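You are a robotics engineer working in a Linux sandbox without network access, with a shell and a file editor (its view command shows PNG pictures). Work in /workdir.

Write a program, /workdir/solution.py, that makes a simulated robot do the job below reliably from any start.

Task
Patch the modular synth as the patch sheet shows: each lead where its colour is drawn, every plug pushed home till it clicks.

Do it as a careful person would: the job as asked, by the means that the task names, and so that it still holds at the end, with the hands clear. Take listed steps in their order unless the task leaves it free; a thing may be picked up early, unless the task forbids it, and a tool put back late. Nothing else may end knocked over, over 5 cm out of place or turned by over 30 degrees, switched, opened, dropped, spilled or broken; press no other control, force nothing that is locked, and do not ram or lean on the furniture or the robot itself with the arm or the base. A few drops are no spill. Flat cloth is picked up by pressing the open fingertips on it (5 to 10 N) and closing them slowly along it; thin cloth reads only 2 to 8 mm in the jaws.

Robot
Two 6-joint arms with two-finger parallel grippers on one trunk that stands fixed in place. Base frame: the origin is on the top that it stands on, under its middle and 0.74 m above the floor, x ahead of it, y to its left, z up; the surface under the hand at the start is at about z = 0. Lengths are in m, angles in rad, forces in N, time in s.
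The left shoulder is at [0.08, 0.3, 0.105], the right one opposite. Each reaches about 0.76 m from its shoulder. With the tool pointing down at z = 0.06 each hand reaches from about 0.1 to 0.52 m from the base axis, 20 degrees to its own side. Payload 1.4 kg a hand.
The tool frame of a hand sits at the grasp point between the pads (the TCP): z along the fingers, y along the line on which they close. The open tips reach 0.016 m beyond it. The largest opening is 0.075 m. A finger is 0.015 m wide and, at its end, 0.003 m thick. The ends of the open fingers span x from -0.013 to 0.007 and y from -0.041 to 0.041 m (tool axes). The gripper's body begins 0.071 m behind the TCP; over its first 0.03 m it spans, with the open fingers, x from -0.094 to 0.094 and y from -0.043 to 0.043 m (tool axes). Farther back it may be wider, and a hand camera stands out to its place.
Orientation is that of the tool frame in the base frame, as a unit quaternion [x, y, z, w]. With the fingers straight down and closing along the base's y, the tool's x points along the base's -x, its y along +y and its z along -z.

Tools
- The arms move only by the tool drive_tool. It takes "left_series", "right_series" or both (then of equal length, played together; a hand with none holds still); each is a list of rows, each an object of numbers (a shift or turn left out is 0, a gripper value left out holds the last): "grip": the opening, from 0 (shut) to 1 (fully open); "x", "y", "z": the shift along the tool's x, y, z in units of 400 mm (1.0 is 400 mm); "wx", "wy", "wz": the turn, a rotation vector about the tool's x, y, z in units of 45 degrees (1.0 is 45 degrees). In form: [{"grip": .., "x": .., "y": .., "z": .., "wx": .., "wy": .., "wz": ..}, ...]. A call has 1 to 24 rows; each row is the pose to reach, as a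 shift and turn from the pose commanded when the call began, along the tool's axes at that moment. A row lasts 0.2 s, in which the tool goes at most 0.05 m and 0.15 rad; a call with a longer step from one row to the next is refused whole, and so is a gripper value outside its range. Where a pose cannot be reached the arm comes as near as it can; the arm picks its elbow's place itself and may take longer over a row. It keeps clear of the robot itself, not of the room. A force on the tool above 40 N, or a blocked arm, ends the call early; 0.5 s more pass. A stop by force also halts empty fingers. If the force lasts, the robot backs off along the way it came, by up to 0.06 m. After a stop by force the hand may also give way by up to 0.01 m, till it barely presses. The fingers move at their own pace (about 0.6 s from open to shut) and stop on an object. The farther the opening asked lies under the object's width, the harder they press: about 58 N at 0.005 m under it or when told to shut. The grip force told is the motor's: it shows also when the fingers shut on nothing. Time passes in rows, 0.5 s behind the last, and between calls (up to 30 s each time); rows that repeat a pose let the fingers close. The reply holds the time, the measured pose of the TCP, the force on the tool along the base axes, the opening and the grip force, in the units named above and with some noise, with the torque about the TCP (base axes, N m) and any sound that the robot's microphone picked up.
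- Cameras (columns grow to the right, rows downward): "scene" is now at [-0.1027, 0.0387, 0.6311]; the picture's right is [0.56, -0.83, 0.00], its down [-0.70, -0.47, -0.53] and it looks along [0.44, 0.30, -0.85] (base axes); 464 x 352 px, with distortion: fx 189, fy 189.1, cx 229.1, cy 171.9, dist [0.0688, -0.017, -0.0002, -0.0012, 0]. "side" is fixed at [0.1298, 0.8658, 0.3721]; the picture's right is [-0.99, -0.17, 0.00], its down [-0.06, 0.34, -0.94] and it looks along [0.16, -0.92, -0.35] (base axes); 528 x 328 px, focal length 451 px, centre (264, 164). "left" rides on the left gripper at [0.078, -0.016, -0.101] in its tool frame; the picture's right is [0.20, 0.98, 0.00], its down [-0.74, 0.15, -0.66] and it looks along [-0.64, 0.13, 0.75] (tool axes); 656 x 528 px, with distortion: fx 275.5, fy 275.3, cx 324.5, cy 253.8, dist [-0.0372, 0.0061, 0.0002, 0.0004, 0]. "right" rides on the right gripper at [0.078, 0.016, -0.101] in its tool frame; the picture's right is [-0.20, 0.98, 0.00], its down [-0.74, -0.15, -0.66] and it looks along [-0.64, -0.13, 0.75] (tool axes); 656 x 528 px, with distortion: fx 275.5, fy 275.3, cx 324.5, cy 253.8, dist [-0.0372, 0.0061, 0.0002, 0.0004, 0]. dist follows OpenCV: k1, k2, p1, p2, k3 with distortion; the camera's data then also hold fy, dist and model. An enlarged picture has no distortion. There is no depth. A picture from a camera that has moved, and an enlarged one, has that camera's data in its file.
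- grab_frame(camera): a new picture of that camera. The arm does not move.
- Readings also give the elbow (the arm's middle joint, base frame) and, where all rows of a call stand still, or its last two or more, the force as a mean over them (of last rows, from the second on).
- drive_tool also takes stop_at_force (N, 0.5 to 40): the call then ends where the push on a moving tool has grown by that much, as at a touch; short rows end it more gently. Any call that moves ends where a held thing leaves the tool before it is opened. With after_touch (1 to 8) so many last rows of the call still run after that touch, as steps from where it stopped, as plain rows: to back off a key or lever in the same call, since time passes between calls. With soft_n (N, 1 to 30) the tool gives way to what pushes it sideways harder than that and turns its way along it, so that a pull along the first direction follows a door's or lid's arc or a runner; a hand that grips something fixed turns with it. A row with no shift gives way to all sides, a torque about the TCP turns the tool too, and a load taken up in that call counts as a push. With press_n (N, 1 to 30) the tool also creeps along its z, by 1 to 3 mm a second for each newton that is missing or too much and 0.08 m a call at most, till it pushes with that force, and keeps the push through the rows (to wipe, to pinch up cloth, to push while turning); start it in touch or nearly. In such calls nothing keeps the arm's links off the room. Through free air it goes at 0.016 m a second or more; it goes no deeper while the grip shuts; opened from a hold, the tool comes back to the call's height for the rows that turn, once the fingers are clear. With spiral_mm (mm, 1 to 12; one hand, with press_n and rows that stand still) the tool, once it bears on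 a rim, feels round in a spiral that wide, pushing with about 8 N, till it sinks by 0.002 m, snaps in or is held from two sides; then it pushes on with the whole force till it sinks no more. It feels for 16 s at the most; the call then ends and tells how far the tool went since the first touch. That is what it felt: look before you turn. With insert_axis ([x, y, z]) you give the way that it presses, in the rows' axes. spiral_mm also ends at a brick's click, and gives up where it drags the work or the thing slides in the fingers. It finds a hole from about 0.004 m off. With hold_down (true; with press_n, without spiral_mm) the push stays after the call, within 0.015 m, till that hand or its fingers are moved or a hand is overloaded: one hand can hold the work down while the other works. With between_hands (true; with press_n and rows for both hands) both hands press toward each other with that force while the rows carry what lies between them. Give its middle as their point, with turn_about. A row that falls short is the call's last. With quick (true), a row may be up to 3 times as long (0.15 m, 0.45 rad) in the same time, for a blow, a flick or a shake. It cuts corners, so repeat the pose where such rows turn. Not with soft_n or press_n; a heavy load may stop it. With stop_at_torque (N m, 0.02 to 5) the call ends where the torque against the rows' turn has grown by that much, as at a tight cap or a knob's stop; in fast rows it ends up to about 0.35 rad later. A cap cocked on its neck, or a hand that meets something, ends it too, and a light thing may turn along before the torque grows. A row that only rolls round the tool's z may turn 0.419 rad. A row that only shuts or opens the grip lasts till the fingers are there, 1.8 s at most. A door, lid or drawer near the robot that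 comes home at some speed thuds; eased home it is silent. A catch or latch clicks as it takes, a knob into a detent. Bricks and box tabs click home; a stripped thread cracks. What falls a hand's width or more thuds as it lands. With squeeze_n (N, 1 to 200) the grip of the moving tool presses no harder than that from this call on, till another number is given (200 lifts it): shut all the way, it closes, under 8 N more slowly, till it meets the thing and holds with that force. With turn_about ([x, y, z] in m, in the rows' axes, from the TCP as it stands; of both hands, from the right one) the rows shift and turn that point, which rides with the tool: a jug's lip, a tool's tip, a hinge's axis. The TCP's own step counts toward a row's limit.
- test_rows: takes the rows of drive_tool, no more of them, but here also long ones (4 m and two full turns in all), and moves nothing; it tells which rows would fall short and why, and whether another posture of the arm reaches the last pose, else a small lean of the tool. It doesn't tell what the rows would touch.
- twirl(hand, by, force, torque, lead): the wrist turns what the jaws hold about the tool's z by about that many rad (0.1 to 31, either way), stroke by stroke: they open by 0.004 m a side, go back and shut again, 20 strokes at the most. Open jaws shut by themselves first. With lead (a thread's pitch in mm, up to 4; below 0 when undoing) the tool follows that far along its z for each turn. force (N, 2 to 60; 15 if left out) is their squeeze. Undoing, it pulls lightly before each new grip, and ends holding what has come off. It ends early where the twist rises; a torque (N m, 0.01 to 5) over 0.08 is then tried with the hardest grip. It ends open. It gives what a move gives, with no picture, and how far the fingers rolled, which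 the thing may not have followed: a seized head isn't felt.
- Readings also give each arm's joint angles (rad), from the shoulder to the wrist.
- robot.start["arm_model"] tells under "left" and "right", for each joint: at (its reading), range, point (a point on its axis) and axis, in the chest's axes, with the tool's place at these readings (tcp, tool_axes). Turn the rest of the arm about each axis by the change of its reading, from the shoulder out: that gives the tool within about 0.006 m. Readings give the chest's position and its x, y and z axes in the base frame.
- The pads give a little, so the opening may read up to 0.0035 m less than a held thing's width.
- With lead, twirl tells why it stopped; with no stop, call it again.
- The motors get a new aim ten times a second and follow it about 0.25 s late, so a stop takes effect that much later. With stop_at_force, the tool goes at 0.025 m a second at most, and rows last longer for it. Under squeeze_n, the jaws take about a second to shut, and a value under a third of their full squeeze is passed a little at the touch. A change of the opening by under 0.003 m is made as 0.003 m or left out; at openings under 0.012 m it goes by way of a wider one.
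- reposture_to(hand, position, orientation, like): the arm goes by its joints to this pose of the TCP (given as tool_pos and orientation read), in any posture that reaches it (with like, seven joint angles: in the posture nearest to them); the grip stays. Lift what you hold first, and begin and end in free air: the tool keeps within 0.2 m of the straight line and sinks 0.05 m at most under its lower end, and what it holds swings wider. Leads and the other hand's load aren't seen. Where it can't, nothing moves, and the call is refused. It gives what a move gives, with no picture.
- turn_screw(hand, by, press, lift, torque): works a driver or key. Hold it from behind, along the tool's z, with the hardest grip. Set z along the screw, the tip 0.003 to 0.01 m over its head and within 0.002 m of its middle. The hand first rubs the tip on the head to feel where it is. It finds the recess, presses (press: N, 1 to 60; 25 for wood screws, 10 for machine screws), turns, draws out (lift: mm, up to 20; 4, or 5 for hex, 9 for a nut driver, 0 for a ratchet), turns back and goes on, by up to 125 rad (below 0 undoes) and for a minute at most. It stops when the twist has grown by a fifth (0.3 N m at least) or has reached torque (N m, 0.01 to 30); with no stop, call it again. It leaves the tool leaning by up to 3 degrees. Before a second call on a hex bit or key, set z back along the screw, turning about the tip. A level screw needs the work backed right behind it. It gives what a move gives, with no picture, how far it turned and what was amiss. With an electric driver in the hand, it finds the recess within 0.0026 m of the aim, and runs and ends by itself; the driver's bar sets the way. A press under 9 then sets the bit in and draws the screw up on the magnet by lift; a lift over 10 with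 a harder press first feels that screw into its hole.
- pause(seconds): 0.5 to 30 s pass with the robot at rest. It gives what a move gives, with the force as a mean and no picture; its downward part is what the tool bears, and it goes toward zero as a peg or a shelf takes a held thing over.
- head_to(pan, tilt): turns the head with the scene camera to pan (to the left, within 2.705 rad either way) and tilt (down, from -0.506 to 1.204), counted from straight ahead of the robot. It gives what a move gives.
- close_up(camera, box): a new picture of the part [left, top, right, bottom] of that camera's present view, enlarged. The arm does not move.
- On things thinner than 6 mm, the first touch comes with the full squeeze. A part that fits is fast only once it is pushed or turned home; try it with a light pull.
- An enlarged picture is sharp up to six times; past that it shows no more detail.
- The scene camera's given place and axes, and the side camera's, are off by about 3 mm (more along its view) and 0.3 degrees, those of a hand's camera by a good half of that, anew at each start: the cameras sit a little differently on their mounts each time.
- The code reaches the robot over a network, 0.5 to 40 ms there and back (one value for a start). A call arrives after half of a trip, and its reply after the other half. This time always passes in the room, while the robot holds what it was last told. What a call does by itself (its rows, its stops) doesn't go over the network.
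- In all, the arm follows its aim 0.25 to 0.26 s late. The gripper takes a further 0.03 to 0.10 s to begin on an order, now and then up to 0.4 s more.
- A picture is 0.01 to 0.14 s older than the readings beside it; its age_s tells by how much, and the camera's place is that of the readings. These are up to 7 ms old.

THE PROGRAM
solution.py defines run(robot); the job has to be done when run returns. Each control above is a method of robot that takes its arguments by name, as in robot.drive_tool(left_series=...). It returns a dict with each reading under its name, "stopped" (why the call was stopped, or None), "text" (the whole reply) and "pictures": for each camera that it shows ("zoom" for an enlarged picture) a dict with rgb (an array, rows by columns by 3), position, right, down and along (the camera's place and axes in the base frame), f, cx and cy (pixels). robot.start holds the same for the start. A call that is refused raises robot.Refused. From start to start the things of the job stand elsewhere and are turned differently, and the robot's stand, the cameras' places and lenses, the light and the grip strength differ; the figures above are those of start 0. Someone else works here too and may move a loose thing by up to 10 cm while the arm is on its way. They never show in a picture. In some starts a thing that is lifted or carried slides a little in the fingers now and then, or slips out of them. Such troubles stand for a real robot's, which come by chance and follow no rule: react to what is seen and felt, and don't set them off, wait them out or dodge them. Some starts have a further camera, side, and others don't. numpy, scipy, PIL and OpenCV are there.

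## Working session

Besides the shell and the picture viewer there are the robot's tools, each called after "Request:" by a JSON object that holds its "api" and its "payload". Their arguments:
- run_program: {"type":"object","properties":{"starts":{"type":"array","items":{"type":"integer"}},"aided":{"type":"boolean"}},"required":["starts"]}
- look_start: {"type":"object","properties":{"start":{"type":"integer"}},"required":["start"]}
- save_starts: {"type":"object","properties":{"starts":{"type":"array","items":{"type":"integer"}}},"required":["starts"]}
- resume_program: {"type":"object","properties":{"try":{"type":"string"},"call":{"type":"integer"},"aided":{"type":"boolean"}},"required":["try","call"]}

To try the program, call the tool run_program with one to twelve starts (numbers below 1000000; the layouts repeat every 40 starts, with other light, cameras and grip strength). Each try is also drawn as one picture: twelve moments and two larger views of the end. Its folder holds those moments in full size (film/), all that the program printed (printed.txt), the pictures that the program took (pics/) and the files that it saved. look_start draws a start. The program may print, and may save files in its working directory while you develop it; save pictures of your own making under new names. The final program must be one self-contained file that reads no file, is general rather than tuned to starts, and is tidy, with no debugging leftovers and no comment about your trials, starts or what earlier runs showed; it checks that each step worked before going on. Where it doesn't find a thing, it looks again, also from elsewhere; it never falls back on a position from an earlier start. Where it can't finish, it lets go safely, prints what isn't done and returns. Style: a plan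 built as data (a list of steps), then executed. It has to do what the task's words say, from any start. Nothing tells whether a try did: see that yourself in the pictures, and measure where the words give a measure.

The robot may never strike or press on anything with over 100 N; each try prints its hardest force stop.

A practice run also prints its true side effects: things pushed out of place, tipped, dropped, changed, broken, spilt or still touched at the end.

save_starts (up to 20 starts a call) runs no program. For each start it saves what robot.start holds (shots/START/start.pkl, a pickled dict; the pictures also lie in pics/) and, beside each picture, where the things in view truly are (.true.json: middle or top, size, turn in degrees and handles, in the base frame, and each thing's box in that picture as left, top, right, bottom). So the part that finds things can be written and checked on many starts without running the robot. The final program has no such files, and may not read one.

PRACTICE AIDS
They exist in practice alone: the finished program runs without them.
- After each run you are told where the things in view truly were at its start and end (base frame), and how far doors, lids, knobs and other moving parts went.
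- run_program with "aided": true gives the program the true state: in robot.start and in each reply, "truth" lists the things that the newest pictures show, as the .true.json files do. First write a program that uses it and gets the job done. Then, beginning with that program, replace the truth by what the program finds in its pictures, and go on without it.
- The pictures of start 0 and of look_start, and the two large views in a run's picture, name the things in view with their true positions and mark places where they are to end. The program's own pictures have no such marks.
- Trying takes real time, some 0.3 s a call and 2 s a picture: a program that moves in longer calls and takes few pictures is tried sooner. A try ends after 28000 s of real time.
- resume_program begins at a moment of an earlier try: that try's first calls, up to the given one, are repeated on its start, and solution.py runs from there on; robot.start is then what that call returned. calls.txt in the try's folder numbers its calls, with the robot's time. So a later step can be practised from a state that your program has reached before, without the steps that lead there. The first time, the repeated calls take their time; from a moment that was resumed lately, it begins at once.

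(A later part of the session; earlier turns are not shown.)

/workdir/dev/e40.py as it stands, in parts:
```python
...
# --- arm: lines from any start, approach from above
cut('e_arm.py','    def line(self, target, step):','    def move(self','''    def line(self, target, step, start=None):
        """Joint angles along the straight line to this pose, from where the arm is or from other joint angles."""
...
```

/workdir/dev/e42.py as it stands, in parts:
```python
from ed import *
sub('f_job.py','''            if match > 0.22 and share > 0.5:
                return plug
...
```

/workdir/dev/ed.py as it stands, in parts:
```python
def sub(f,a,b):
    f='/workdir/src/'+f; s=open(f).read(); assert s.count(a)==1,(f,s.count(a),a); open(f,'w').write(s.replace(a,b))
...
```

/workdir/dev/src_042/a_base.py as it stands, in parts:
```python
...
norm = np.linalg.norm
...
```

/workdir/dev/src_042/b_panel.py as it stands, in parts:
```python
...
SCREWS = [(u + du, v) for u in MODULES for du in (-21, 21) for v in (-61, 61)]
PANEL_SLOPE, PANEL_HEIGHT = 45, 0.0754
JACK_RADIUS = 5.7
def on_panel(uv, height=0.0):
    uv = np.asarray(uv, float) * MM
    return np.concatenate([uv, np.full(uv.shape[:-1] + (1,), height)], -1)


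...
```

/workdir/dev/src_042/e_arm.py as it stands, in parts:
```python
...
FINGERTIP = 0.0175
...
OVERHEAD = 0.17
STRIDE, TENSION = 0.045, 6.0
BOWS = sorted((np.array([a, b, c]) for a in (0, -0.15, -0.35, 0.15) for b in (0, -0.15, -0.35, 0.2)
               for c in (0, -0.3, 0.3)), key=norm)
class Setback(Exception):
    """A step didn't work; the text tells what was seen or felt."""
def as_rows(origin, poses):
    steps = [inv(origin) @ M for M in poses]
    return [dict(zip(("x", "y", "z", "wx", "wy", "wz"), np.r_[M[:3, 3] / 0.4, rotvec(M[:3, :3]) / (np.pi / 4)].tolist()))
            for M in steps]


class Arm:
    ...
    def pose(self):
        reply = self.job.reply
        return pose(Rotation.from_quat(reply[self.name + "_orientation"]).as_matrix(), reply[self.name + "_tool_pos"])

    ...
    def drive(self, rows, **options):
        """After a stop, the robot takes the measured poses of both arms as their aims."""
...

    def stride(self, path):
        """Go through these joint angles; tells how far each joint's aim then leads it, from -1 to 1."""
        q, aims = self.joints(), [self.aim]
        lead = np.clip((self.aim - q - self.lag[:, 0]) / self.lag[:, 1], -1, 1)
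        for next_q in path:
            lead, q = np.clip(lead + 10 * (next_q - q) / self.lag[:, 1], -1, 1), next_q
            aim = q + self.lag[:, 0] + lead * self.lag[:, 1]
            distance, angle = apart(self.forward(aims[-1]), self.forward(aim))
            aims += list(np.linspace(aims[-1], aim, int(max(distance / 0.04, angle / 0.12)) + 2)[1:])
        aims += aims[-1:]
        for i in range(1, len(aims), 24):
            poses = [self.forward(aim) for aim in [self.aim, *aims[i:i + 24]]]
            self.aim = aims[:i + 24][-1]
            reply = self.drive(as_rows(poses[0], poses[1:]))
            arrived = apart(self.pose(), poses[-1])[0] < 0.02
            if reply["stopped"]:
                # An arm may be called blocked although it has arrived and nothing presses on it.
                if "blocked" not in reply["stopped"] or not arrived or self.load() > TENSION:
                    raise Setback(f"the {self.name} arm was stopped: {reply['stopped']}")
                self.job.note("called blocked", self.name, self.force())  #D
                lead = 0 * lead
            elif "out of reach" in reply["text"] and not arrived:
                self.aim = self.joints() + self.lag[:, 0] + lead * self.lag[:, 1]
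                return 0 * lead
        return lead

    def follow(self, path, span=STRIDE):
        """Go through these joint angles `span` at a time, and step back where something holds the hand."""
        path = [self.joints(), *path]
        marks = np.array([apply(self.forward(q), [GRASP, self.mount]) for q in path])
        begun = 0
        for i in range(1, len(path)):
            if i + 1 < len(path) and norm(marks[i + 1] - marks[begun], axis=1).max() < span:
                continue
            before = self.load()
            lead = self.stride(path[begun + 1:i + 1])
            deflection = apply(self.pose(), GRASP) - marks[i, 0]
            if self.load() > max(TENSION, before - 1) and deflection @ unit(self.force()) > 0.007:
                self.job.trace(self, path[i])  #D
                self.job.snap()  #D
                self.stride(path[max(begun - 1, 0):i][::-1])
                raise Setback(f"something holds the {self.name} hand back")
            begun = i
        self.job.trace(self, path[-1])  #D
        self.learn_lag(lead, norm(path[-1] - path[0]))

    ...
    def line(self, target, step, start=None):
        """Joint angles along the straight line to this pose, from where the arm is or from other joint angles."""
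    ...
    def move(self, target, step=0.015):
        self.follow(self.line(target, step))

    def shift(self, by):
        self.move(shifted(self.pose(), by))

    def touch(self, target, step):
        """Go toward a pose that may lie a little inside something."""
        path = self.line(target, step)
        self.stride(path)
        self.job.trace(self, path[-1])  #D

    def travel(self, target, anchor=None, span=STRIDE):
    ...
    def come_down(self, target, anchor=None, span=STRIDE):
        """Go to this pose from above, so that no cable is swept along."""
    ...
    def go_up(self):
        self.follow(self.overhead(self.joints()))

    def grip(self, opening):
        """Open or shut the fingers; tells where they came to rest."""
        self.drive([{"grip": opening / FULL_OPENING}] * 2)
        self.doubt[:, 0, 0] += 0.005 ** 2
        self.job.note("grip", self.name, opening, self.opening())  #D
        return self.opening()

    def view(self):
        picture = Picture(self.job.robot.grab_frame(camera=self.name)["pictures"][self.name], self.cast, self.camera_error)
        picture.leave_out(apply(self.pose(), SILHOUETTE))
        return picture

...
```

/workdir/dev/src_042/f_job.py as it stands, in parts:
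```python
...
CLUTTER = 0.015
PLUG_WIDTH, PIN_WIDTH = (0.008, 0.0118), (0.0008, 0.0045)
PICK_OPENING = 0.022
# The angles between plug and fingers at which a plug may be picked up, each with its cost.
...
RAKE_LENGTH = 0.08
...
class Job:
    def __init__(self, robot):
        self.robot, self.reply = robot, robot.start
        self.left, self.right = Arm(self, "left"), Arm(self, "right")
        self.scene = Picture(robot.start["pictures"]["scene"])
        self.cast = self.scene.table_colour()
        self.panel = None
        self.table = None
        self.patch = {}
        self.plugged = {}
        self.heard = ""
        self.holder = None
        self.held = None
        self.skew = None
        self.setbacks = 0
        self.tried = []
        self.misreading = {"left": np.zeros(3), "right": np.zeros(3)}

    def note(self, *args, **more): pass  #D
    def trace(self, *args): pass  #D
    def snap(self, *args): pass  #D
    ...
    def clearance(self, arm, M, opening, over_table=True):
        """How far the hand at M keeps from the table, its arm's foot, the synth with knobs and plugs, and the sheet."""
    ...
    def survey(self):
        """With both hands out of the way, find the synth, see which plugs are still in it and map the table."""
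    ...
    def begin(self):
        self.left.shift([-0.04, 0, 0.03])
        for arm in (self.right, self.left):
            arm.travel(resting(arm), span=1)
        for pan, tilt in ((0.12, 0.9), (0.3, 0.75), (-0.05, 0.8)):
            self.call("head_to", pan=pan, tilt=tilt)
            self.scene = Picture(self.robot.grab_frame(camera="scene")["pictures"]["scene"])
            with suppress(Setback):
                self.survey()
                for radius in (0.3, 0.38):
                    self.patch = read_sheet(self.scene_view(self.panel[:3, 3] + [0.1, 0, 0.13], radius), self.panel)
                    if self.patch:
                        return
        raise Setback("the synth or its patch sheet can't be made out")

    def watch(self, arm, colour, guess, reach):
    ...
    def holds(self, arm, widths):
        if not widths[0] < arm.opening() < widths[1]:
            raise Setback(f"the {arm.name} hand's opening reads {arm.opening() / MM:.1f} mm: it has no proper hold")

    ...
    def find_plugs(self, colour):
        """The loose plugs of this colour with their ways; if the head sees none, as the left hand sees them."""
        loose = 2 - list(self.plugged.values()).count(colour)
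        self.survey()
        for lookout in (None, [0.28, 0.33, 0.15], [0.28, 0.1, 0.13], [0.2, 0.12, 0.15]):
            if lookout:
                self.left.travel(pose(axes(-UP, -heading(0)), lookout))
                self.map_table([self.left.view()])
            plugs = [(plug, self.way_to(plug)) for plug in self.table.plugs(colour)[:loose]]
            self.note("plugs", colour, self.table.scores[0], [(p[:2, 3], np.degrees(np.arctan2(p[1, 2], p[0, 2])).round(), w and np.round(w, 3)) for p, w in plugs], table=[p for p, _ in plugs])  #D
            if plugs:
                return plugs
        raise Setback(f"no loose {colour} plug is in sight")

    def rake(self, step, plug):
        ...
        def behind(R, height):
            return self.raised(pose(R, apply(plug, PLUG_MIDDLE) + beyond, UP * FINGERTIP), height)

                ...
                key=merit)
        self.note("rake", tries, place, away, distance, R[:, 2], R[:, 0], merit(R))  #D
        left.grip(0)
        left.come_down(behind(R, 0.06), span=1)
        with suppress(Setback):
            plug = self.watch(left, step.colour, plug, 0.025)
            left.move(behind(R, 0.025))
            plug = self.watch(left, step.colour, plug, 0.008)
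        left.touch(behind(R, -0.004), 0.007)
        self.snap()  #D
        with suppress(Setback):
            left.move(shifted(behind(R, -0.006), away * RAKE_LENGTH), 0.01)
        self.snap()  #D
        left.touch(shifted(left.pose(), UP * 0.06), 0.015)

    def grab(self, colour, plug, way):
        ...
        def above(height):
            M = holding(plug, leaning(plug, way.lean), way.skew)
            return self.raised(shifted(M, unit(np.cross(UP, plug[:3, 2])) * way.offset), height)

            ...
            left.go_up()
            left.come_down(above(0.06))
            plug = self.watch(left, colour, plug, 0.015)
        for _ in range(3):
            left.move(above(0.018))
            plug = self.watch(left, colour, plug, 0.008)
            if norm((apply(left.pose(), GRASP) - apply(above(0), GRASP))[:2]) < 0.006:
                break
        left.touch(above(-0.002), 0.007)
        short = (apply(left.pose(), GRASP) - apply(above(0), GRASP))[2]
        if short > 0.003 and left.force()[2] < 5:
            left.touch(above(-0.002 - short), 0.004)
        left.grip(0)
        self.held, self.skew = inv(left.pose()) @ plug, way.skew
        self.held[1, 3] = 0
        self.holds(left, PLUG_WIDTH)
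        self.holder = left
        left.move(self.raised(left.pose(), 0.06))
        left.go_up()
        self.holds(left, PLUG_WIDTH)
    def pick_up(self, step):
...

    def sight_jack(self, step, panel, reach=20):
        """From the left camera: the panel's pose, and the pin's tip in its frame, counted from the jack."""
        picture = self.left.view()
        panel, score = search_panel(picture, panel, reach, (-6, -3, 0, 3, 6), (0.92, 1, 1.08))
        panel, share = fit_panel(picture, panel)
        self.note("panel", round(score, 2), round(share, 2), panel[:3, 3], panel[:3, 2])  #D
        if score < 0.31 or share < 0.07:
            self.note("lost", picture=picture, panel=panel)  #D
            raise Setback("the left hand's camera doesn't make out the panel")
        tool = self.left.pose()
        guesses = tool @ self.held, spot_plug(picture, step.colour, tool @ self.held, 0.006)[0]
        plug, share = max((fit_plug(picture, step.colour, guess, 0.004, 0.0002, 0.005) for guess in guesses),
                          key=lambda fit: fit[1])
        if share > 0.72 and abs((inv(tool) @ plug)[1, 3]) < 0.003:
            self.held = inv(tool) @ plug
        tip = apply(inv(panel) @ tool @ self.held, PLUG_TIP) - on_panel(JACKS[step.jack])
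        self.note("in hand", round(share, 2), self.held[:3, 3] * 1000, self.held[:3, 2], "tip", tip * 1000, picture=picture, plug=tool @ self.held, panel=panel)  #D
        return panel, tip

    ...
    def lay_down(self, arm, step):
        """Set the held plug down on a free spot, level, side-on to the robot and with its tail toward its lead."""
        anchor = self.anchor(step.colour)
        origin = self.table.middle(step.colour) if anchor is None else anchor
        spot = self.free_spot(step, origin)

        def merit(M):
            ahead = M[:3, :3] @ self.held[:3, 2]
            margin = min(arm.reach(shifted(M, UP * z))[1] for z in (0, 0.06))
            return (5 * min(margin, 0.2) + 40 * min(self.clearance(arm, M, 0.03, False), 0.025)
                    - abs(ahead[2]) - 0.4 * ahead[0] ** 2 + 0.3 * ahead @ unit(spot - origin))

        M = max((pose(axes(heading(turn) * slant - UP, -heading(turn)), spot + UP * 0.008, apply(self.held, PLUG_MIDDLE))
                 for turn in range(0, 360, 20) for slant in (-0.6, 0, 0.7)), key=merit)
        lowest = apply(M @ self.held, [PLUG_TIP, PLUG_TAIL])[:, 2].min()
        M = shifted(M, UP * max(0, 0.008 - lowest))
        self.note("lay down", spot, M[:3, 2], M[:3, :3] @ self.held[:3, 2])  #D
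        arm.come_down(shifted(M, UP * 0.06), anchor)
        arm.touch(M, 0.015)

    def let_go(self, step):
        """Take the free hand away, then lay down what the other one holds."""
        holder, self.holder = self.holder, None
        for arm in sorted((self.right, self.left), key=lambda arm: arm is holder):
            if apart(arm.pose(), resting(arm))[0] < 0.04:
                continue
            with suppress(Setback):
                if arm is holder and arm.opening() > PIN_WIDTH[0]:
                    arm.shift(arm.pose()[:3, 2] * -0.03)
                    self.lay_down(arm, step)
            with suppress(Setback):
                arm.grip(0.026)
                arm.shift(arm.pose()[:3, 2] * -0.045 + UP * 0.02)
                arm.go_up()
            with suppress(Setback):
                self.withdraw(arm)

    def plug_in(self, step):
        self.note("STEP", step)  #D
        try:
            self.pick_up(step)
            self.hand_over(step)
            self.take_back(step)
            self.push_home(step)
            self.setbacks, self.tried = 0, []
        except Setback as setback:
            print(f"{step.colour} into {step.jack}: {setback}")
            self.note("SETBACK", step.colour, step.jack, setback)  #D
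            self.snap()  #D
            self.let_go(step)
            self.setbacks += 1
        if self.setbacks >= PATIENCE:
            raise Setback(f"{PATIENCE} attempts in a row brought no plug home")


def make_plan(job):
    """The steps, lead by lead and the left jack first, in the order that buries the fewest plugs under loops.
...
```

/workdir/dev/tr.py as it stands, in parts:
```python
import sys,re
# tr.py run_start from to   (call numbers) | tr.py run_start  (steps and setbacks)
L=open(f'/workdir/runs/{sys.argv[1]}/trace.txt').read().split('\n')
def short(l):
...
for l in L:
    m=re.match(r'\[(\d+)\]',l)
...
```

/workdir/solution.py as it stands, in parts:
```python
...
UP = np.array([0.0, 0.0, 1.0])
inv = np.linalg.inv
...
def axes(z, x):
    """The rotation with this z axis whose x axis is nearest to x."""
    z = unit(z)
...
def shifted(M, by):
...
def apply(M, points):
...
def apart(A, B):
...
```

View /workdir/dev/v/a.png

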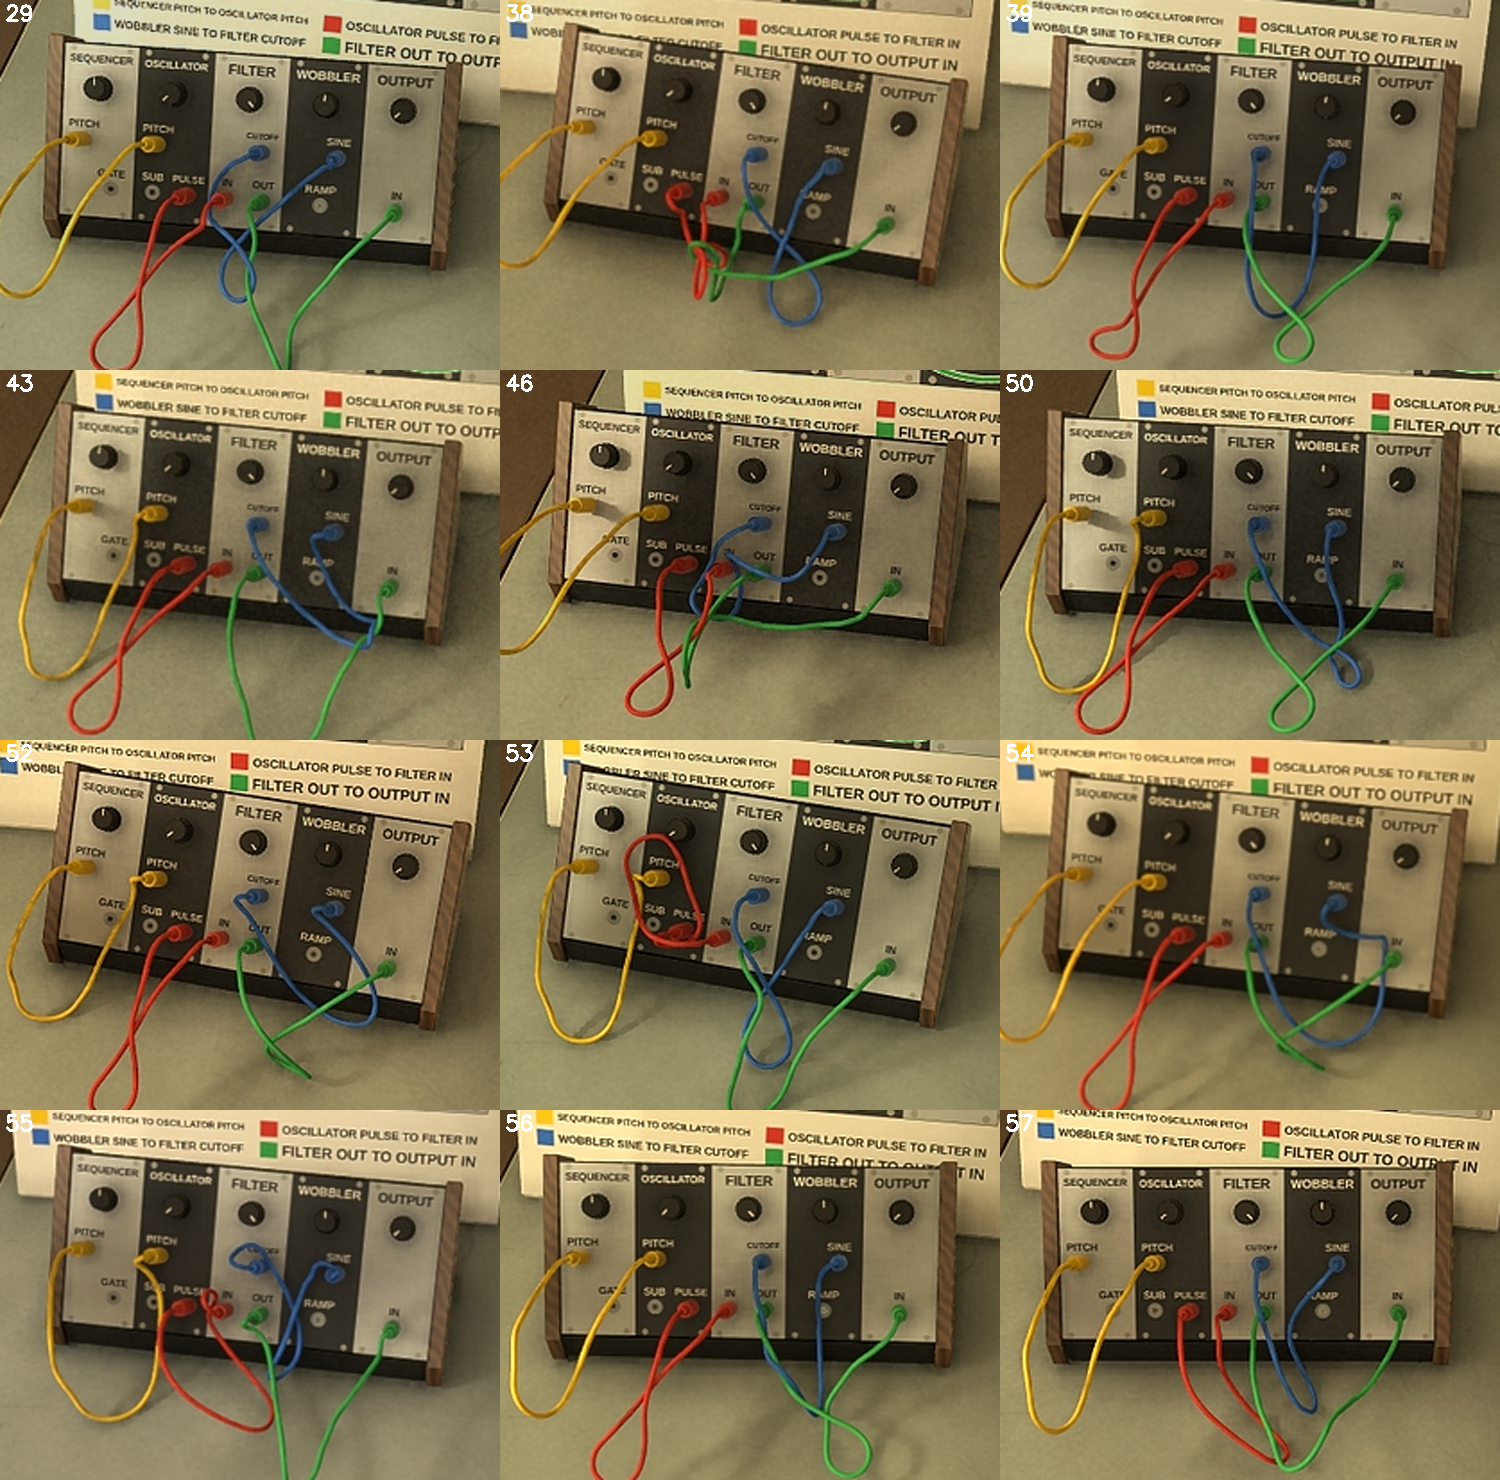

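```bash
cd /workdir/dev; for s in 43 55 29 39 50; do echo == $s; grep -h "SETBACK\|passed its" ../runs/042_start$s/trace.txt | cut -c1-150;  grep -c "push 38" ../runs/042_start$s/trace.txt; done
```

```text
== 43
[203] 228.7  SETBACK blue wobbler sine the left arm was stopped: stopped in row 8 (left hand): the force on the tool passed its limit at 40 N (the rea
[332] 370.8  SETBACK green output in the plug lay where it can't be gripped and has been raked out first
[411] 463.7  SETBACK green output in something holds the left hand back
0
== 55
[219] 242.4  SETBACK blue wobbler sine the plug lay awkwardly and goes to a freer place first
[386] 415.0  SETBACK blue wobbler sine the plug didn't click
[621] 677.4  SETBACK yellow sequencer pitch the left hand's opening reads 0.0 mm: it has no proper hold
[898] 981.3  SETBACK red oscillator pulse the left arm was stopped: stopped in row 4 (left hand): the held thing left the tool; the commanded pose is 
[931] 1012.9  SETBACK red oscillator pulse the left arm was stopped: stopped in row 8 (left hand): the force on the tool passed its limit at 43 N (the
[1151] 1250.4  SETBACK red filter in the left hand's camera doesn't show the red plug where it should be
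[1310] 1416.5  SETBACK red filter in the plug has slid in the fingers
0
== 29
[685] 713.2  SETBACK red filter in the plug didn't click
2
== 39
[210] 235.6  SETBACK green filter out something holds the left hand back
0
== 50
[328] 351.3  SETBACK green output in the left hand's opening reads 0.6 mm: it has no proper hold
[360] 383.8  SETBACK green output in the left hand's camera doesn't show the green plug where it should be
[393] 419.1  SETBACK green output in the left hand's opening reads 0.0 mm: it has no proper hold
[432] 461.4  SETBACK green output in the plug lay where it can't be gripped and has been raked out first
[857] 901.2  SETBACK green output in the left hand's opening reads 2.7 mm: it has no proper hold
[894] 941.0  SETBACK green output in the plug lay awkwardly and goes to a freer place first
0
```

```bash
cd /workdir/dev; python3 tr.py 042_start43 180 206 170; echo; python3 tr.py 042_start55 900 934 170; for s in 29 39 43 50 55; do grep -n "passed\|limit" ../runs/042_start$s/calls.txt | cut -c1-200 | head -5; done; head -3 ../runs/042_start43/calls.txt | cut -c1-200
```

```text
[188] left [.296 .45 .2] err [-3.8,-.5,.0] F [.2,-.1,-2.7] w .017
[189] synth .51 [.411 .184 .074]
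[189] <036> panel at [.413 .184 .075] -1.9
[192] <037> plugs blue [.75,.69] [(([.374,.12]),(-54.0),None)]
[192] rake 1 [.338 .17 .006] [-.999 .033 .] .02836017324290445 [.625 . -.781] [-.3 .923 -.24] 1.144356402182122
[193] grip left 0 .0
[193] route left 1 .037
[194] left [.309 .168 .174] err [-.1,-2.1,3.8] F [-.1,1.7,-2.3] w .0
[197] left [.31 .168 .07] err [1.4,-3.1,-4.2] F [-.2,-.4,.9] w .0
[198] <038> watch left .48 .23 [5.3 -1.6 1.] [-1. -. 2.] in tool [-52.4 .2 84.7]
[199] <039> watch left .36 .37 [7.3 21.1 -15.6] [34. 25. 8.] in tool [-25.9 -4.4 106.]
[201] left [.352 .186 .033] err [.0,.1,.6] F [-.5,-.4,1.4] w .0
[202] <040> watch left .46 .31 [1.5 -1.8 -7.6] [-3. -3. -2.] in tool [-39.8 -25.2 58.1]
[203] SETBACK blue wobbler sine the left arm was stopped: stopped in row 8 (left hand): the force on the tool passed its limit at 40 N (the readings are from after the st
[204] <041> snap
[205] grip left .026 .0239

[900] grip left .026 .0261
[902] left [.338 .19 .114] err [1.5,1.1,-.8] F [.7,1.1,-.8] w .0261 stops so far: 22
[904] left [.339 .191 .171] err [1.2,.2,.8] F [-.7,1.2,-1.0] w .0261 stops so far: 22
[904] route left 1 .027
[916] left [.3 .448 .201] err [-.1,-1.7,.9] F [-1.5,-.4,-2.1] w .0261 stops so far: 22
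[916] STEP red,oscillator pulse,loops=(blue,green,yellow))
[917] synth .52 [.422 .157 .074]
[917] <195> panel at [.423 .157 .075] -1.4
[921] <196> plugs red [.82,.68,.51] [(([.305,.02]),(-174.0),([1.717,128. ,12. ,.])),(([.365,.138]),(-6.0),None)]
[922] grip left .022 .0219
[922] route left 1 .031
[923] left [.27 .024 .169] err [-3.2,.8,-1.3] F [.2,1.6,-1.2] w .0219 stops so far: 22
[926] left [.273 .023 .078] err [.1,-.8,1.4] F [-.5,-.9,1.3] w .0219 stops so far: 22
[927] <197> watch left .68 .72 [-9.1 -9.8 12.3] [1. -5. 5.] in tool [21.2 -2.2 61.6]
[929] left [.303 .013 .047] err [.2,-.3,.1] F [-.2,.2,.3] w .0219 stops so far: 22
[930] <198> watch left .72 .94 [.3 1.1 -3.2] [5. -29. 7.] in tool [27. 5.8 18.5]
[931] SETBACK red oscillator pulse the left arm was stopped: stopped in row 8 (left hand): the force on the tool passed its limit at 43 N (the readings are from after the
[932] <199> snap
[933] grip left .026 .0261
1 1.4 s drive_tool
2 2.3 s drive_tool
3 5.3 s drive_tool
```

```bash
cd /workdir/dev; cat > st9.py <<'EOF'
import glob,re,sys,numpy as np
F=[];big=[]
for run in sys.argv[1].split(','):
  for d in sorted(glob.glob(f'/workdir/runs/{run}_start*')):
    L=open(d+'/trace.txt').read().split('\n')
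    for i,l in enumerate(L):
        m=re.search(r'(left|right) \[([^\]]*)\] err \[([^\]]*)\] F \[([^\]]*)\] w ([\d.]+)',l)
        if not m: continue
        p=np.array(m[2].split(),float); f=np.array(m[4].split(','),float); e=np.array(m[3].split(','),float)
        nxt=L[i+1] if i+1<len(L) else ''
        if 'grip left 0 ' in nxt and p[2]<0.06: F.append((f[2],e[2],p[2]))
        if np.linalg.norm(f)>14: big.append((d[-11:],l[:6],m[1],p,f,m[5],re.sub(r'^\S+ \S+ +','',nxt)[:30]))
F=np.array(F); print(len(F)); print(np.percentile(F,[0,5,25,50,75,95,99,100],axis=0).round(3))
print(len(big))
for b in big:
    if b[3][2]<0.05 or np.linalg.norm(b[4])>22: print(*b)
EOF
python3 st9.py 042,037,034
```

```text
402
[[-1.1000e+00 -3.0000e+00  1.0000e-02]
 [ 5.0000e-01 -6.9500e-01  1.5000e-02]
 [ 2.4000e+00  1.1250e+00  1.7000e-02]
 [ 6.4000e+00  2.6000e+00  1.9000e-02]
 [ 9.1000e+00  4.2750e+00  2.0000e-02]
 [ 1.2100e+01  7.9950e+00  2.3000e-02]
 [ 1.5794e+01  1.2785e+01  2.8000e-02]
 [ 2.9700e+01  4.3200e+01  3.6000e-02]]
130
042_start38 [386]  left [0.379 0.154 0.029] [-10.2  -3.7  16. ] 0.0 <077> snap
042_start38 [422]  left [0.385 0.189 0.024] [-18.1   3.7  22.3] 0.0 <085> snap
042_start55 [428]  left [0.261 0.117 0.022] [-2.   4.4 13.9] 0.0225 grip left 0 0.0102
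042_start56 [320]  left [0.342 0.062 0.029] [-6.2  1.6 15.8] 0.0223 grip left 0 0.0102
037_start15 [1487] left [0.311 0.078 0.023] [-6.2 -0.2 13.3] 0.0221 grip left 0 0.0103
037_start15 [1707] left [0.375 0.202 0.07 ] [-16.7   3.9  16. ] 0.0105 panel 0.42 0.4 [0.43  0.16  0.
037_start26 [244]  left [0.393 0.168 0.017] [-8.1 -0.4 12. ] 0.0 <052> snap
037_start28 [1190] left [0.262 0.139 0.019] [-5.   4.9 16.2] 0.0223 grip left 0 0.0099
037_start35 [433]  left [0.363 0.16  0.016] [-13.9  -0.5  16.3] 0.0 <087> snap
037_start35 [468]  left [0.363 0.159 0.016] [-15.    0.3  17.4] 0.0 <094> snap
037_start38 [542]  left [0.387 0.215 0.018] [-10.9   2.7  13.4] 0.0 <108> snap
037_start38 [573]  left [0.349 0.212 0.023] [-6.9  0.6 14.5] 0.0222 grip left 0 0.0102
034_start13 [656]  left [0.382 0.206 0.077] [-17.4   4.6  12.7] 0.0101 panel 0.48 0.26 [0.428 0.159 0
034_start15 [1168] left [0.186 0.186 0.022] [-0.2  2.9 14.4] 0.0214 grip left 0 0.0103
034_start15 [1228] left [0.268 0.279 0.02 ] [-4.3  0.  15.9] 0.0218 grip left 0 0.0103
034_start15 [2556] left [0.08  0.09  0.024] [ 1.5  6.2 13.4] 0.0221 grip left 0 0.0099
034_start15 [3466] left [0.203 0.032 0.021] [-1.2  4.6 19.4] 0.0223 grip left 0 0.0
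034_start15 [3971] left [0.161 0.117 0.024] [-3.8  4.3 15.2] 0.0216 grip left 0 0.0103
034_start16 [327]  left [0.308 0.18  0.03 ] [-8.6  3.  12.8] 0.0221 grip left 0 0.0099
034_start19 [583]  left [0.389 0.088 0.056] [-16.6   0.4  19.3] 0.0 <121> snap
034_start23 [326]  left [0.31  0.173 0.023] [-12.1  -2.1  29.7] 0.0226 grip left 0 0.0101
```

```bash
cd /workdir/dev; ls -d ../runs/*start28; cat p28b.py; cat resume_base.py; ls ../runs/041_start28/ ../runs/041_start28/pics | head -40
```

```text
../runs/037_start28
../runs/038_start28
../runs/039_start28
../runs/041_start28

def _run(robot):
    job = Job(robot)
    job.begin()
    left = job.left
    corner = np.array([0.385, 0.335, 0.004])
    for hd, d in ((5, 0.05), (-25, 0.06), (-55, 0.07), (30, 0.07)):
        try:
            out = heading(hd)
            M = pose(axes(0.66 * out - 0.75 * UP, -UP), corner - out * d + UP * 0.028 + np.cross(UP, out) * 0.0)
            left.come_down(M, span=1)
            job.note("look", hd, picture=left.close_view(corner, 0.05))
            left.go_up()
        except Setback as s:
            job.note("SETBACK", s)

PATCH = {"yellow": ["sequencer pitch", "oscillator pitch"], "red": ["oscillator pulse", "filter in"], "blue": ["filter cutoff", "wobbler sine"], "green": ["filter out", "output in"]}
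def resumed(robot, start, jacks):
    now = robot._robot.start
    class P:
        def __getattr__(self, name):
            return pickle.load(open(f"/workdir/shots/{start}/start.pkl", "rb")) if name == "start" else getattr(robot, name)
    job = Job(P())
    job.call("pause", seconds=0.5)
    for arm in (job.left, job.right):
        arm.aim = arm.joints()
    job.scene = Picture(robot.grab_frame(camera="scene")["pictures"]["scene"])
    job.patch = PATCH
    job.plugged = {j: c for c in PATCH for j in PATCH[c] if j in jacks}
    return job
../runs/041_start28/:
calls.txt
dbg
film
film.png
pics
printed.txt
solution.py
trace.txt

../runs/041_start28/pics:
000_left.json
000_left.png
000_right.json
000_right.png
000_scene.json
000_scene.png
000_side.json
000_side.png
007_scene.json
007_scene.png
008_zoom.json
008_zoom.png
009_zoom.json
009_zoom.png
010_zoom.json
010_zoom.png
011_zoom.json
011_zoom.png
012_zoom.json
012_zoom.png
019_zoom.json
019_zoom.png
031_zoom.json
031_zoom.png
043_zoom.json
043_zoom.png
055_zoom.json
055_zoom.png
```

```bash
cd /workdir/dev; python3 - <<'EOF'
import cv2,numpy as np
R='/workdir/runs/041_start28/pics/'
ims=[cv2.resize(cv2.imread(R+n),(600,480),interpolation=cv2.INTER_CUBIC) for n in ('019_zoom.png','055_zoom.png','043_zoom.png')]
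s=cv2.imread(R+'008_zoom.png'); h,w=s.shape[:2]; ims.append(cv2.resize(s[int(h*.35):,int(w*.0):int(w*.65)],(600,480),interpolation=cv2.INTER_CUBIC))
ims=[np.clip(255*(i/255.)**0.7,0,255).astype(np.uint8) for i in ims]
cv2.imwrite('v/a.png',np.vstack([np.hstack(ims[:2]),np.hstack(ims[2:])]))
EOF
grep -h "panel at" ../runs/041_start28/trace.txt; python3 tr.py 037_start28 | head -30
```

```text
[7] 9.7 <001> panel at [0.43  0.207 0.075] -0.4
[11] plan [filter out,output in,filter cutoff,wobbler sine,sequencer pitch,oscillator pitch,oscillator pulse,f
[11] STEP green,filter out,
[33] SETBACK green filter out something holds the left hand back
[51] STEP green,filter out,
[69] SETBACK green filter out the left hands opening reads 2.8 mm: it has no proper hold
[83] STEP green,filter out,
[104] SETBACK green filter out something holds the left hand back
[120] STEP green,filter out,
[149] SETBACK green filter out something holds the left hand back
[165] STEP green,output in,
[186] SETBACK green output in something holds the left hand back
[205] STEP green,output in,
[227] SETBACK green output in something holds the left hand back
[242] STEP green,output in,
[265] SETBACK green output in something holds the left hand back
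[280] STEP green,output in,
[302] SETBACK green output in something holds the left hand back
[318] STEP blue,filter cutoff,
[339] draw out [.21 .19 .006]
[420] STEP blue,wobbler sine,
[507] STEP yellow,sequencer pitch,
[610] STEP yellow,oscillator pitch,
[727] STEP red,oscillator pulse,
[830] STEP red,filter in,
[959] STEP green,filter out,
[979] draw out [.21 .165 .006]
[982] SETBACK green filter out something holds the left hand back
[1000] STEP green,filter out,
[1030] SETBACK green filter out the right hands camera doesnt show the green plug where it should be
[1061] STEP green,filter out,
```

View /workdir/dev/v/a.png

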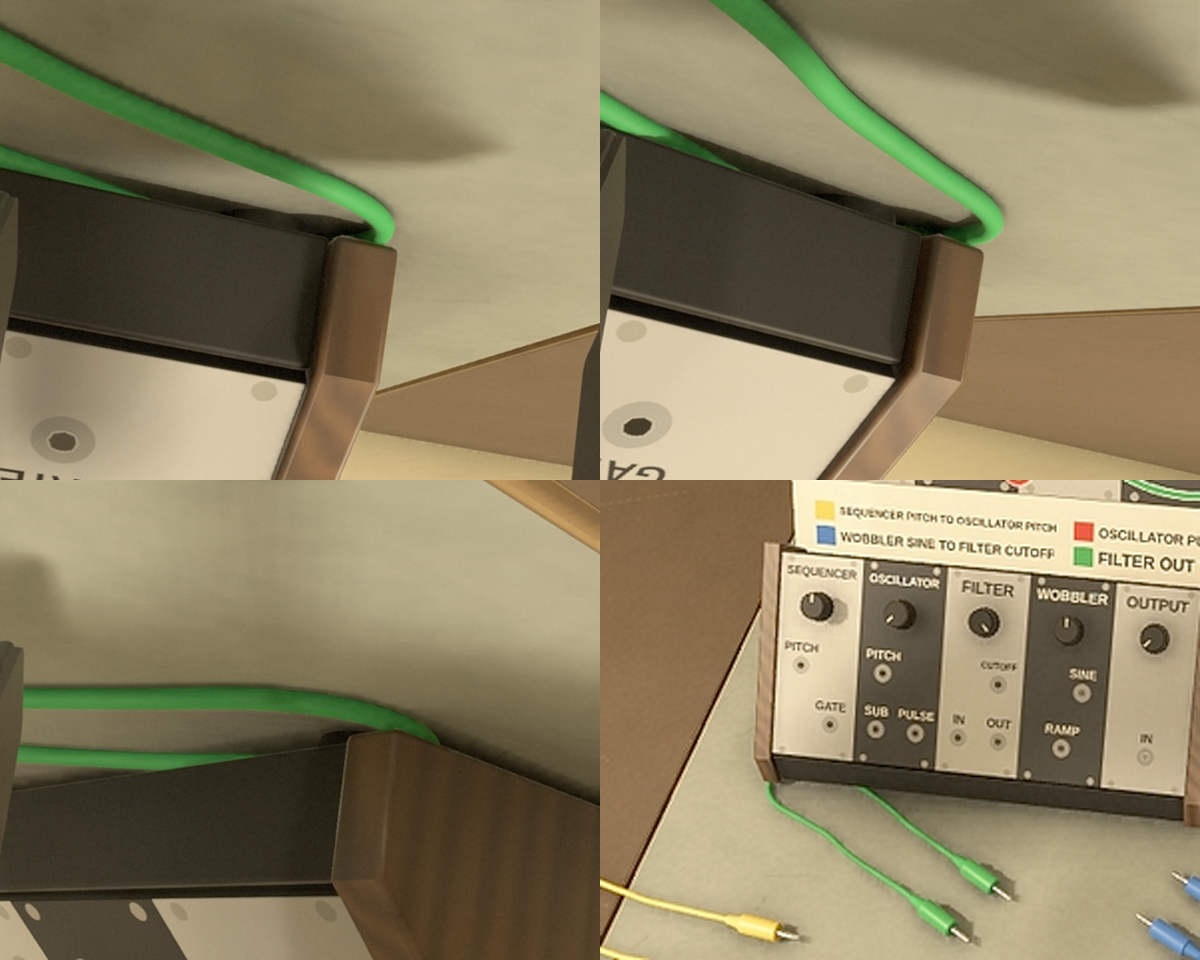

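```bash
cd /workdir/dev; grep -h "panel at" ../runs/037_start28/trace.txt | sed 's/.*\[\([0-9]*\)\].*at/\1/' | tr '\n' ';' | sed 's/0\./\./g'; echo; python3 tr.py 037_start28 11 50 130; python3 - <<'EOF'
import glob,re,numpy as np
# how far the synth moves in normal tries
for run in ('042','037','034'):
  out=[]
  for d in sorted(glob.glob(f'/workdir/runs/{run}_start*')):
    P=np.array([[*map(float,m[1].split()),float(m[2])] for m in re.finditer(r'panel at \[([^\]]*)\] (\S+)',open(d+'/trace.txt').read())])
    def foot(p,u):
        a=np.radians(p[:,3]); return p[:,:2]+np.c_[np.sin(a),-np.cos(a)]*u-0.03*np.c_[np.cos(a),np.sin(a)]
    L,R=foot(P,-0.128),foot(P,0.128)
    out.append(f"{d.split('start')[1]}:L{np.linalg.norm(L-L[0],axis=1).max()*1e3:.0f}/R{np.linalg.norm(R-R[0],axis=1).max()*1e3:.0f}")
  print(run,*out)
EOF
```

```text
7 [.43  .207 .075] -.4;12 [.43  .207 .075] -.4;52 [.425 .205 .075] 1.4;84 [.425 .204 .075] 1.4;121 [.422 .203 .075] 2.8;166 [.407 .193 .075] 9.9;206 [.404 .19  .075] 11.0;243 [.403 .19  .075] 11.2;281 [.403 .19  .075] 11.9;319 [.403 .19  .075] 11.5;428 [.403 .19  .075] 11.7;523 [.403 .19  .075] 11.6;616 [.404 .19  .075] 11.3;734 [.404 .19  .075] 11.5;840 [.404 .19  .075] 11.1;956 [.404 .19  .075] 11.6;960 [.404 .19  .075] 11.5;1001 [.4   .187 .075] 12.9;1062 [.4   .187 .075] 13.2;1098 [.396 .183 .075] 15.1;1134 [.396 .183 .075] 15.4;1176 [.39  .177 .075] 18.7;1215 [.389 .176 .075] 19.3;1219 [.388 .176 .075] 19.2;1256 [.385 .172 .075] 2.9;1296 [.386 .172 .075] 2.9;1340 [.381 .167 .075] 24.0;1382 [.381 .167 .075] 23.9;
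[11] plan [filter out,output in,filter cutoff,wobbler sine,sequencer pitch,oscillator pitch,oscillator pulse,filter in]
[11] STEP green,filter out,loops=()) 0
[12] synth .59 [.429 .207 .074]
[12] <002> panel at [.43 .207 .075] -.4
[21] <003> plugs green [.87,.84] [(([.318,.182]),(-12.0),([[.218,9. ,12. ,.]])),(([.286,.202]),(-12.0),([[.1,9. ,. ,.]]))]
[22] grip left .022 .0223
[22] route left 1 .028
[23] left [.282 .201 .076] err [-1.0,3.5,-1.7] F [.5,1.0,1.2] w .0223
[24] <004> watch left .82 .95 [1.9 -3.4 -1.3] [-2. 1. -3.] in tool [.8 -27.3 78.8]
[26] left [.327 .195 .033] err [1.1,1.7,-.7] F [-2.7,-.2,-.1] w .0223
[27] <005> watch left .79 .95 [3.1 2.3 2.3] [-1. 1. .] in tool [13.8 2. 26.9]
[28] left [.329 .196 .018] err [-.2,-.4,2.0] F [.1,-.4,.9] w .0223
[29] grip left 0 .0102
[31] left [.308 .212 .07] err [18.3,15.8,-6.9] F [3.8,4.5,-6.6] w .0102
[32] <006> snap
[33] SETBACK green filter out something holds the left hand back
[34] <007> snap
[35] left [.317 .208 .07] err [7.2,4.7,-1.5] F [1.6,.9,-3.4] w .0102
[35] lay down [.24 .21 .006] [. . -1.] [-.172 -.985 -.001]
[35] route left 1 .022
[36] left [.298 .219 .075] err [19.5,11.7,-4.1] F [7.1,4.3,-3.9] w .0102
[37] <008> snap
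[39] grip left .026 .026
[41] left [.303 .208 .136] err [-3.5,-4.1,2.9] F [.2,-.8,-1.4] w .026
[41] route left 1 .07
042 29:L0/R0 38:L0/R0 39:L0/R0 43:L9/R10 46:L0/R0 50:L0/R0 52:L0/R0 53:L0/R0 54:L0/R0 55:L1/R1 56:L2/R2 57:L3/R3
037 15:L1/R1 24:L1/R1 26:L0/R0 28:L118/R42 29:L0/R0 30:L0/R0 32:L19/R2 33:L1/R1 34:L0/R0 35:L0/R0 36:L0/R0 38:L3/R1
034 12:L0/R0 13:L1/R1 14:L8/R1 15:L1/R1 16:L1/R1 17:L2/R2 18:L1/R1 19:L2/R1 20:L0/R0 21:L1/R1 22:L0/R0 23:L4/R2
```

```bash
cd /workdir/dev; cat ed.py; grep -h " push " ../runs/042_start29/trace.txt | head -3 | cut -c1-200; grep -rh "stop_at_force\|grown\|touch" ../runs/0*_start1/printed.txt | head -3 | cut -c1-250
```

```text
def sub(f,a,b):
    f='/workdir/src/'+f; s=open(f).read(); assert s.count(a)==1,(f,s.count(a),a); open(f,'w').write(s.replace(a,b))
def cut(f,a,b,new):
    f='/workdir/src/'+f; s=open(f).read(); i=s.index(a); j=s.index(b,i); open(f,'w').write(s[:i]+new+s[j:])
[84] 94.9  push 22 stopped in row 6  [0.7, -1.4, -0.4] heard: snap
[177] 196.5  push 22 stopped in row 6  [1.1, 0.8, 0.2] heard: snap
[276] 301.5  push 22 stopped in row 7  [-0.1, -0.6, -0.5] heard: snap
```

```bash
cd /workdir/dev; cat > e1.py <<'EOF'
from ed import *
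sub('e_arm.py','''    def stride(self, path):
        """Go through these joint angles; tells how far each joint's aim then leads it, from -1 to 1."""''',
'''    def stride(self, path, **stop):
        """Go through these joint angles; tells how far each joint's aim then leads it, from -1 to 1."""''')
sub('e_arm.py','''            reply = self.drive(as_rows(poses[0], poses[1:]))
            arrived = apart(self.pose(), poses[-1])[0] < 0.02
            if reply["stopped"]:
''','''            reply = self.drive(as_rows(poses[0], poses[1:]), **stop)
            arrived = apart(self.pose(), poses[-1])[0] < 0.02
            if reply["stopped"] and stop:
                self.job.note("touched", self.name, reply["stopped"][:90])  #D
                return 0 * lead
            if reply["stopped"]:
''')
sub('e_arm.py','''    def touch(self, target, step):
        """Go toward a pose that may lie a little inside something."""
        path = self.line(target, step)
        self.stride(path)
        self.job.trace(self, path[-1])  #D
''','''    def touch(self, target, step, **stop):
        """Go toward a pose that may lie a little inside something."""
        path = self.line(target, step)
        self.stride(path, **stop)
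        self.job.trace(self, path[-1])  #D

    def land(self, target, step=0.005):
        """Like touch, but stop before leaning on what is there."""
        self.touch(target, step, stop_at_force=LANDING)
''')
sub('e_arm.py','STRIDE, TENSION = 0.045, 6.0\n','STRIDE, TENSION, LANDING = 0.045, 6.0, 16.0\n')
sub('e_arm.py','''                self.stride(path[max(begun - 1, 0):i][::-1])
''','''                self.stride(path[max(begun - 1, 0):i][::-1])
                self.job.tugs += 1
''')
sub('f_job.py','''        left.touch(behind(R, -0.004), 0.007)
''','''        left.land(behind(R, -0.004))
''')
sub('f_job.py','left.move(shifted(behind(R, -0.006), away * RAKE_LENGTH), 0.01)','left.move(shifted(left.pose(), away * RAKE_LENGTH - UP * 0.005), 0.01)')
sub('f_job.py','left.touch(above(-0.002), 0.007)','left.land(above(-0.002))')
sub('f_job.py','left.touch(above(-0.002 - short), 0.004)','left.land(above(-0.002 - short))')
sub('f_job.py','arm.touch(M, 0.015)','arm.land(M, 0.015)')
sub('f_job.py','''        self.setbacks = 0
''','''        self.setbacks = 0
        self.tugs = 0
        self.stood = None
''')
sub('f_job.py','''            self.setbacks, self.tried = 0, []
''','''            self.setbacks, self.tugs, self.tried = 0, 0, []
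''')
sub('f_job.py','''                    if self.patch:
                        return
''','''                    if self.patch:
                        self.stood = self.panel
                        return
''')
sub('f_job.py','''    def sight_jack(self, step, panel, reach=20):
        """From the left camera: the panel's pose, and the pin's tip in its frame, counted from the jack."""
        picture = self.left.view()
        panel, score''','''    def sight_panel(self, picture, panel, reach):
        """The panel's pose as this picture of the left camera and that arm's readings have it."""
        panel, score''')
sub('f_job.py','''            raise Setback("the left hand's camera doesn't make out the panel")
        tool = self.left.pose()
''','''            raise Setback("the left hand's camera doesn't make out the panel")
        return panel

    def sight_jack(self, step, panel, reach=20):
        """From the left camera: the panel's pose, and the pin's tip in its frame, counted from the jack."""
        picture, tool = self.left.view(), self.left.pose()
        panel = self.sight_panel(picture, panel, reach)
''')
sub('f_job.py','''    def let_go(self, step):
''','''    def set_synth_back(self):
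        """Where a lead has dragged the synth by a foot, lift that end by its cheek out of the loop and back."""
        left, panel, back = self.left, self.panel, self.stood @ inv(self.panel)
        drift, cheek = max((norm(apply(self.stood, p) - apply(panel, p)), tuple(p)) for p in on_panel(CHEEKS))
        if self.tugs < 2 or drift < 0.03:
            return

        def on_cheek(height):
            return pose(axes(-panel[:3, 2], -panel[:3, 1]), apply(panel, cheek + UP * height), UP * FINGERTIP)

        self.note("SET BACK", drift, cheek, self.clearance(left, on_cheek(0.012), 0.024))  #D
        left.grip(0.024)
        left.come_down(on_cheek(0.06))
        for height in (0.03, 0.012):
            panel = self.sight_panel(left.view(), panel, 44)
            left.move(on_cheek(height), 0.01)
        panel = self.sight_panel(left.view(), panel, 20)
        left.land(on_cheek(-0.008))
        self.note("on cheek", picture=left.view(), panel=panel)  #D
        left.grip(0)
        self.note("on cheek", picture=left.view(), panel=panel)  #D
        self.holds(left, CHEEK_WIDTH)
        gripped = left.pose()
        for M, height in ((gripped, 0.03), (back @ gripped, 0.03), (back @ gripped, 0)):
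            left.touch(shifted(M, UP * height), 0.006)
            self.note("lifting", picture=left.view())  #D
            self.snap()  #D
        left.grip(0.024)
        left.shift(panel[:3, 2] * 0.05)
        left.go_up()
        self.tugs = 0
        self.survey()

    def let_go(self, step):
''')
sub('f_job.py','''        self.survey()
        for lookout in''','''        for lookout in''')
sub('f_job.py','''        try:
            self.pick_up(step)
''','''        try:
            self.survey()
            self.set_synth_back()
            self.pick_up(step)
''')
sub('f_job.py','PLUG_WIDTH, PIN_WIDTH = (0.008, 0.0118), (0.0008, 0.0045)\n','PLUG_WIDTH, PIN_WIDTH, CHEEK_WIDTH = (0.008, 0.0118), (0.0008, 0.0045), (0.007, 0.014)\n')
sub('b_panel.py','PANEL_SLOPE, PANEL_HEIGHT','CHEEKS = [(-146, -50), (146, -50)]\nPANEL_SLOPE, PANEL_HEIGHT')
EOF
python3 e1.py; sed -n '/def find_plugs/,/def rake/p' ../src/f_job.py | cut -c1-140; python3 build.py dev
cat >> ../solution.py <<'EOF'

def _run(robot):
    job = Job(robot)
    job.begin()
    plan = make_plan(job)
    for step in plan[:2]:
        for _ in range(5):
            if step.jack not in job.plugged:
                job.plug_in(step)
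    job.survey()
EOF
```

```text
    def find_plugs(self, colour):
        """The loose plugs of this colour with their ways; if the head sees none, as the left hand sees them."""
        loose = 2 - list(self.plugged.values()).count(colour)
        for lookout in (None, [0.28, 0.33, 0.15], [0.28, 0.1, 0.13], [0.2, 0.12, 0.15]):
            if lookout:
                self.left.travel(pose(axes(-UP, -heading(0)), lookout))
                self.map_table([self.left.view()])
            plugs = [(plug, self.way_to(plug)) for plug in self.table.plugs(colour)[:loose]]
            self.note("plugs", colour, self.table.scores[0], [(p[:2, 3], np.degrees(np.arctan2(p[1, 2], p[0, 2])).round(), w and np.round(w,
            if plugs:
                return plugs
        raise Setback(f"no loose {colour} plug is in sight")

    def rake(self, step, plug):
```

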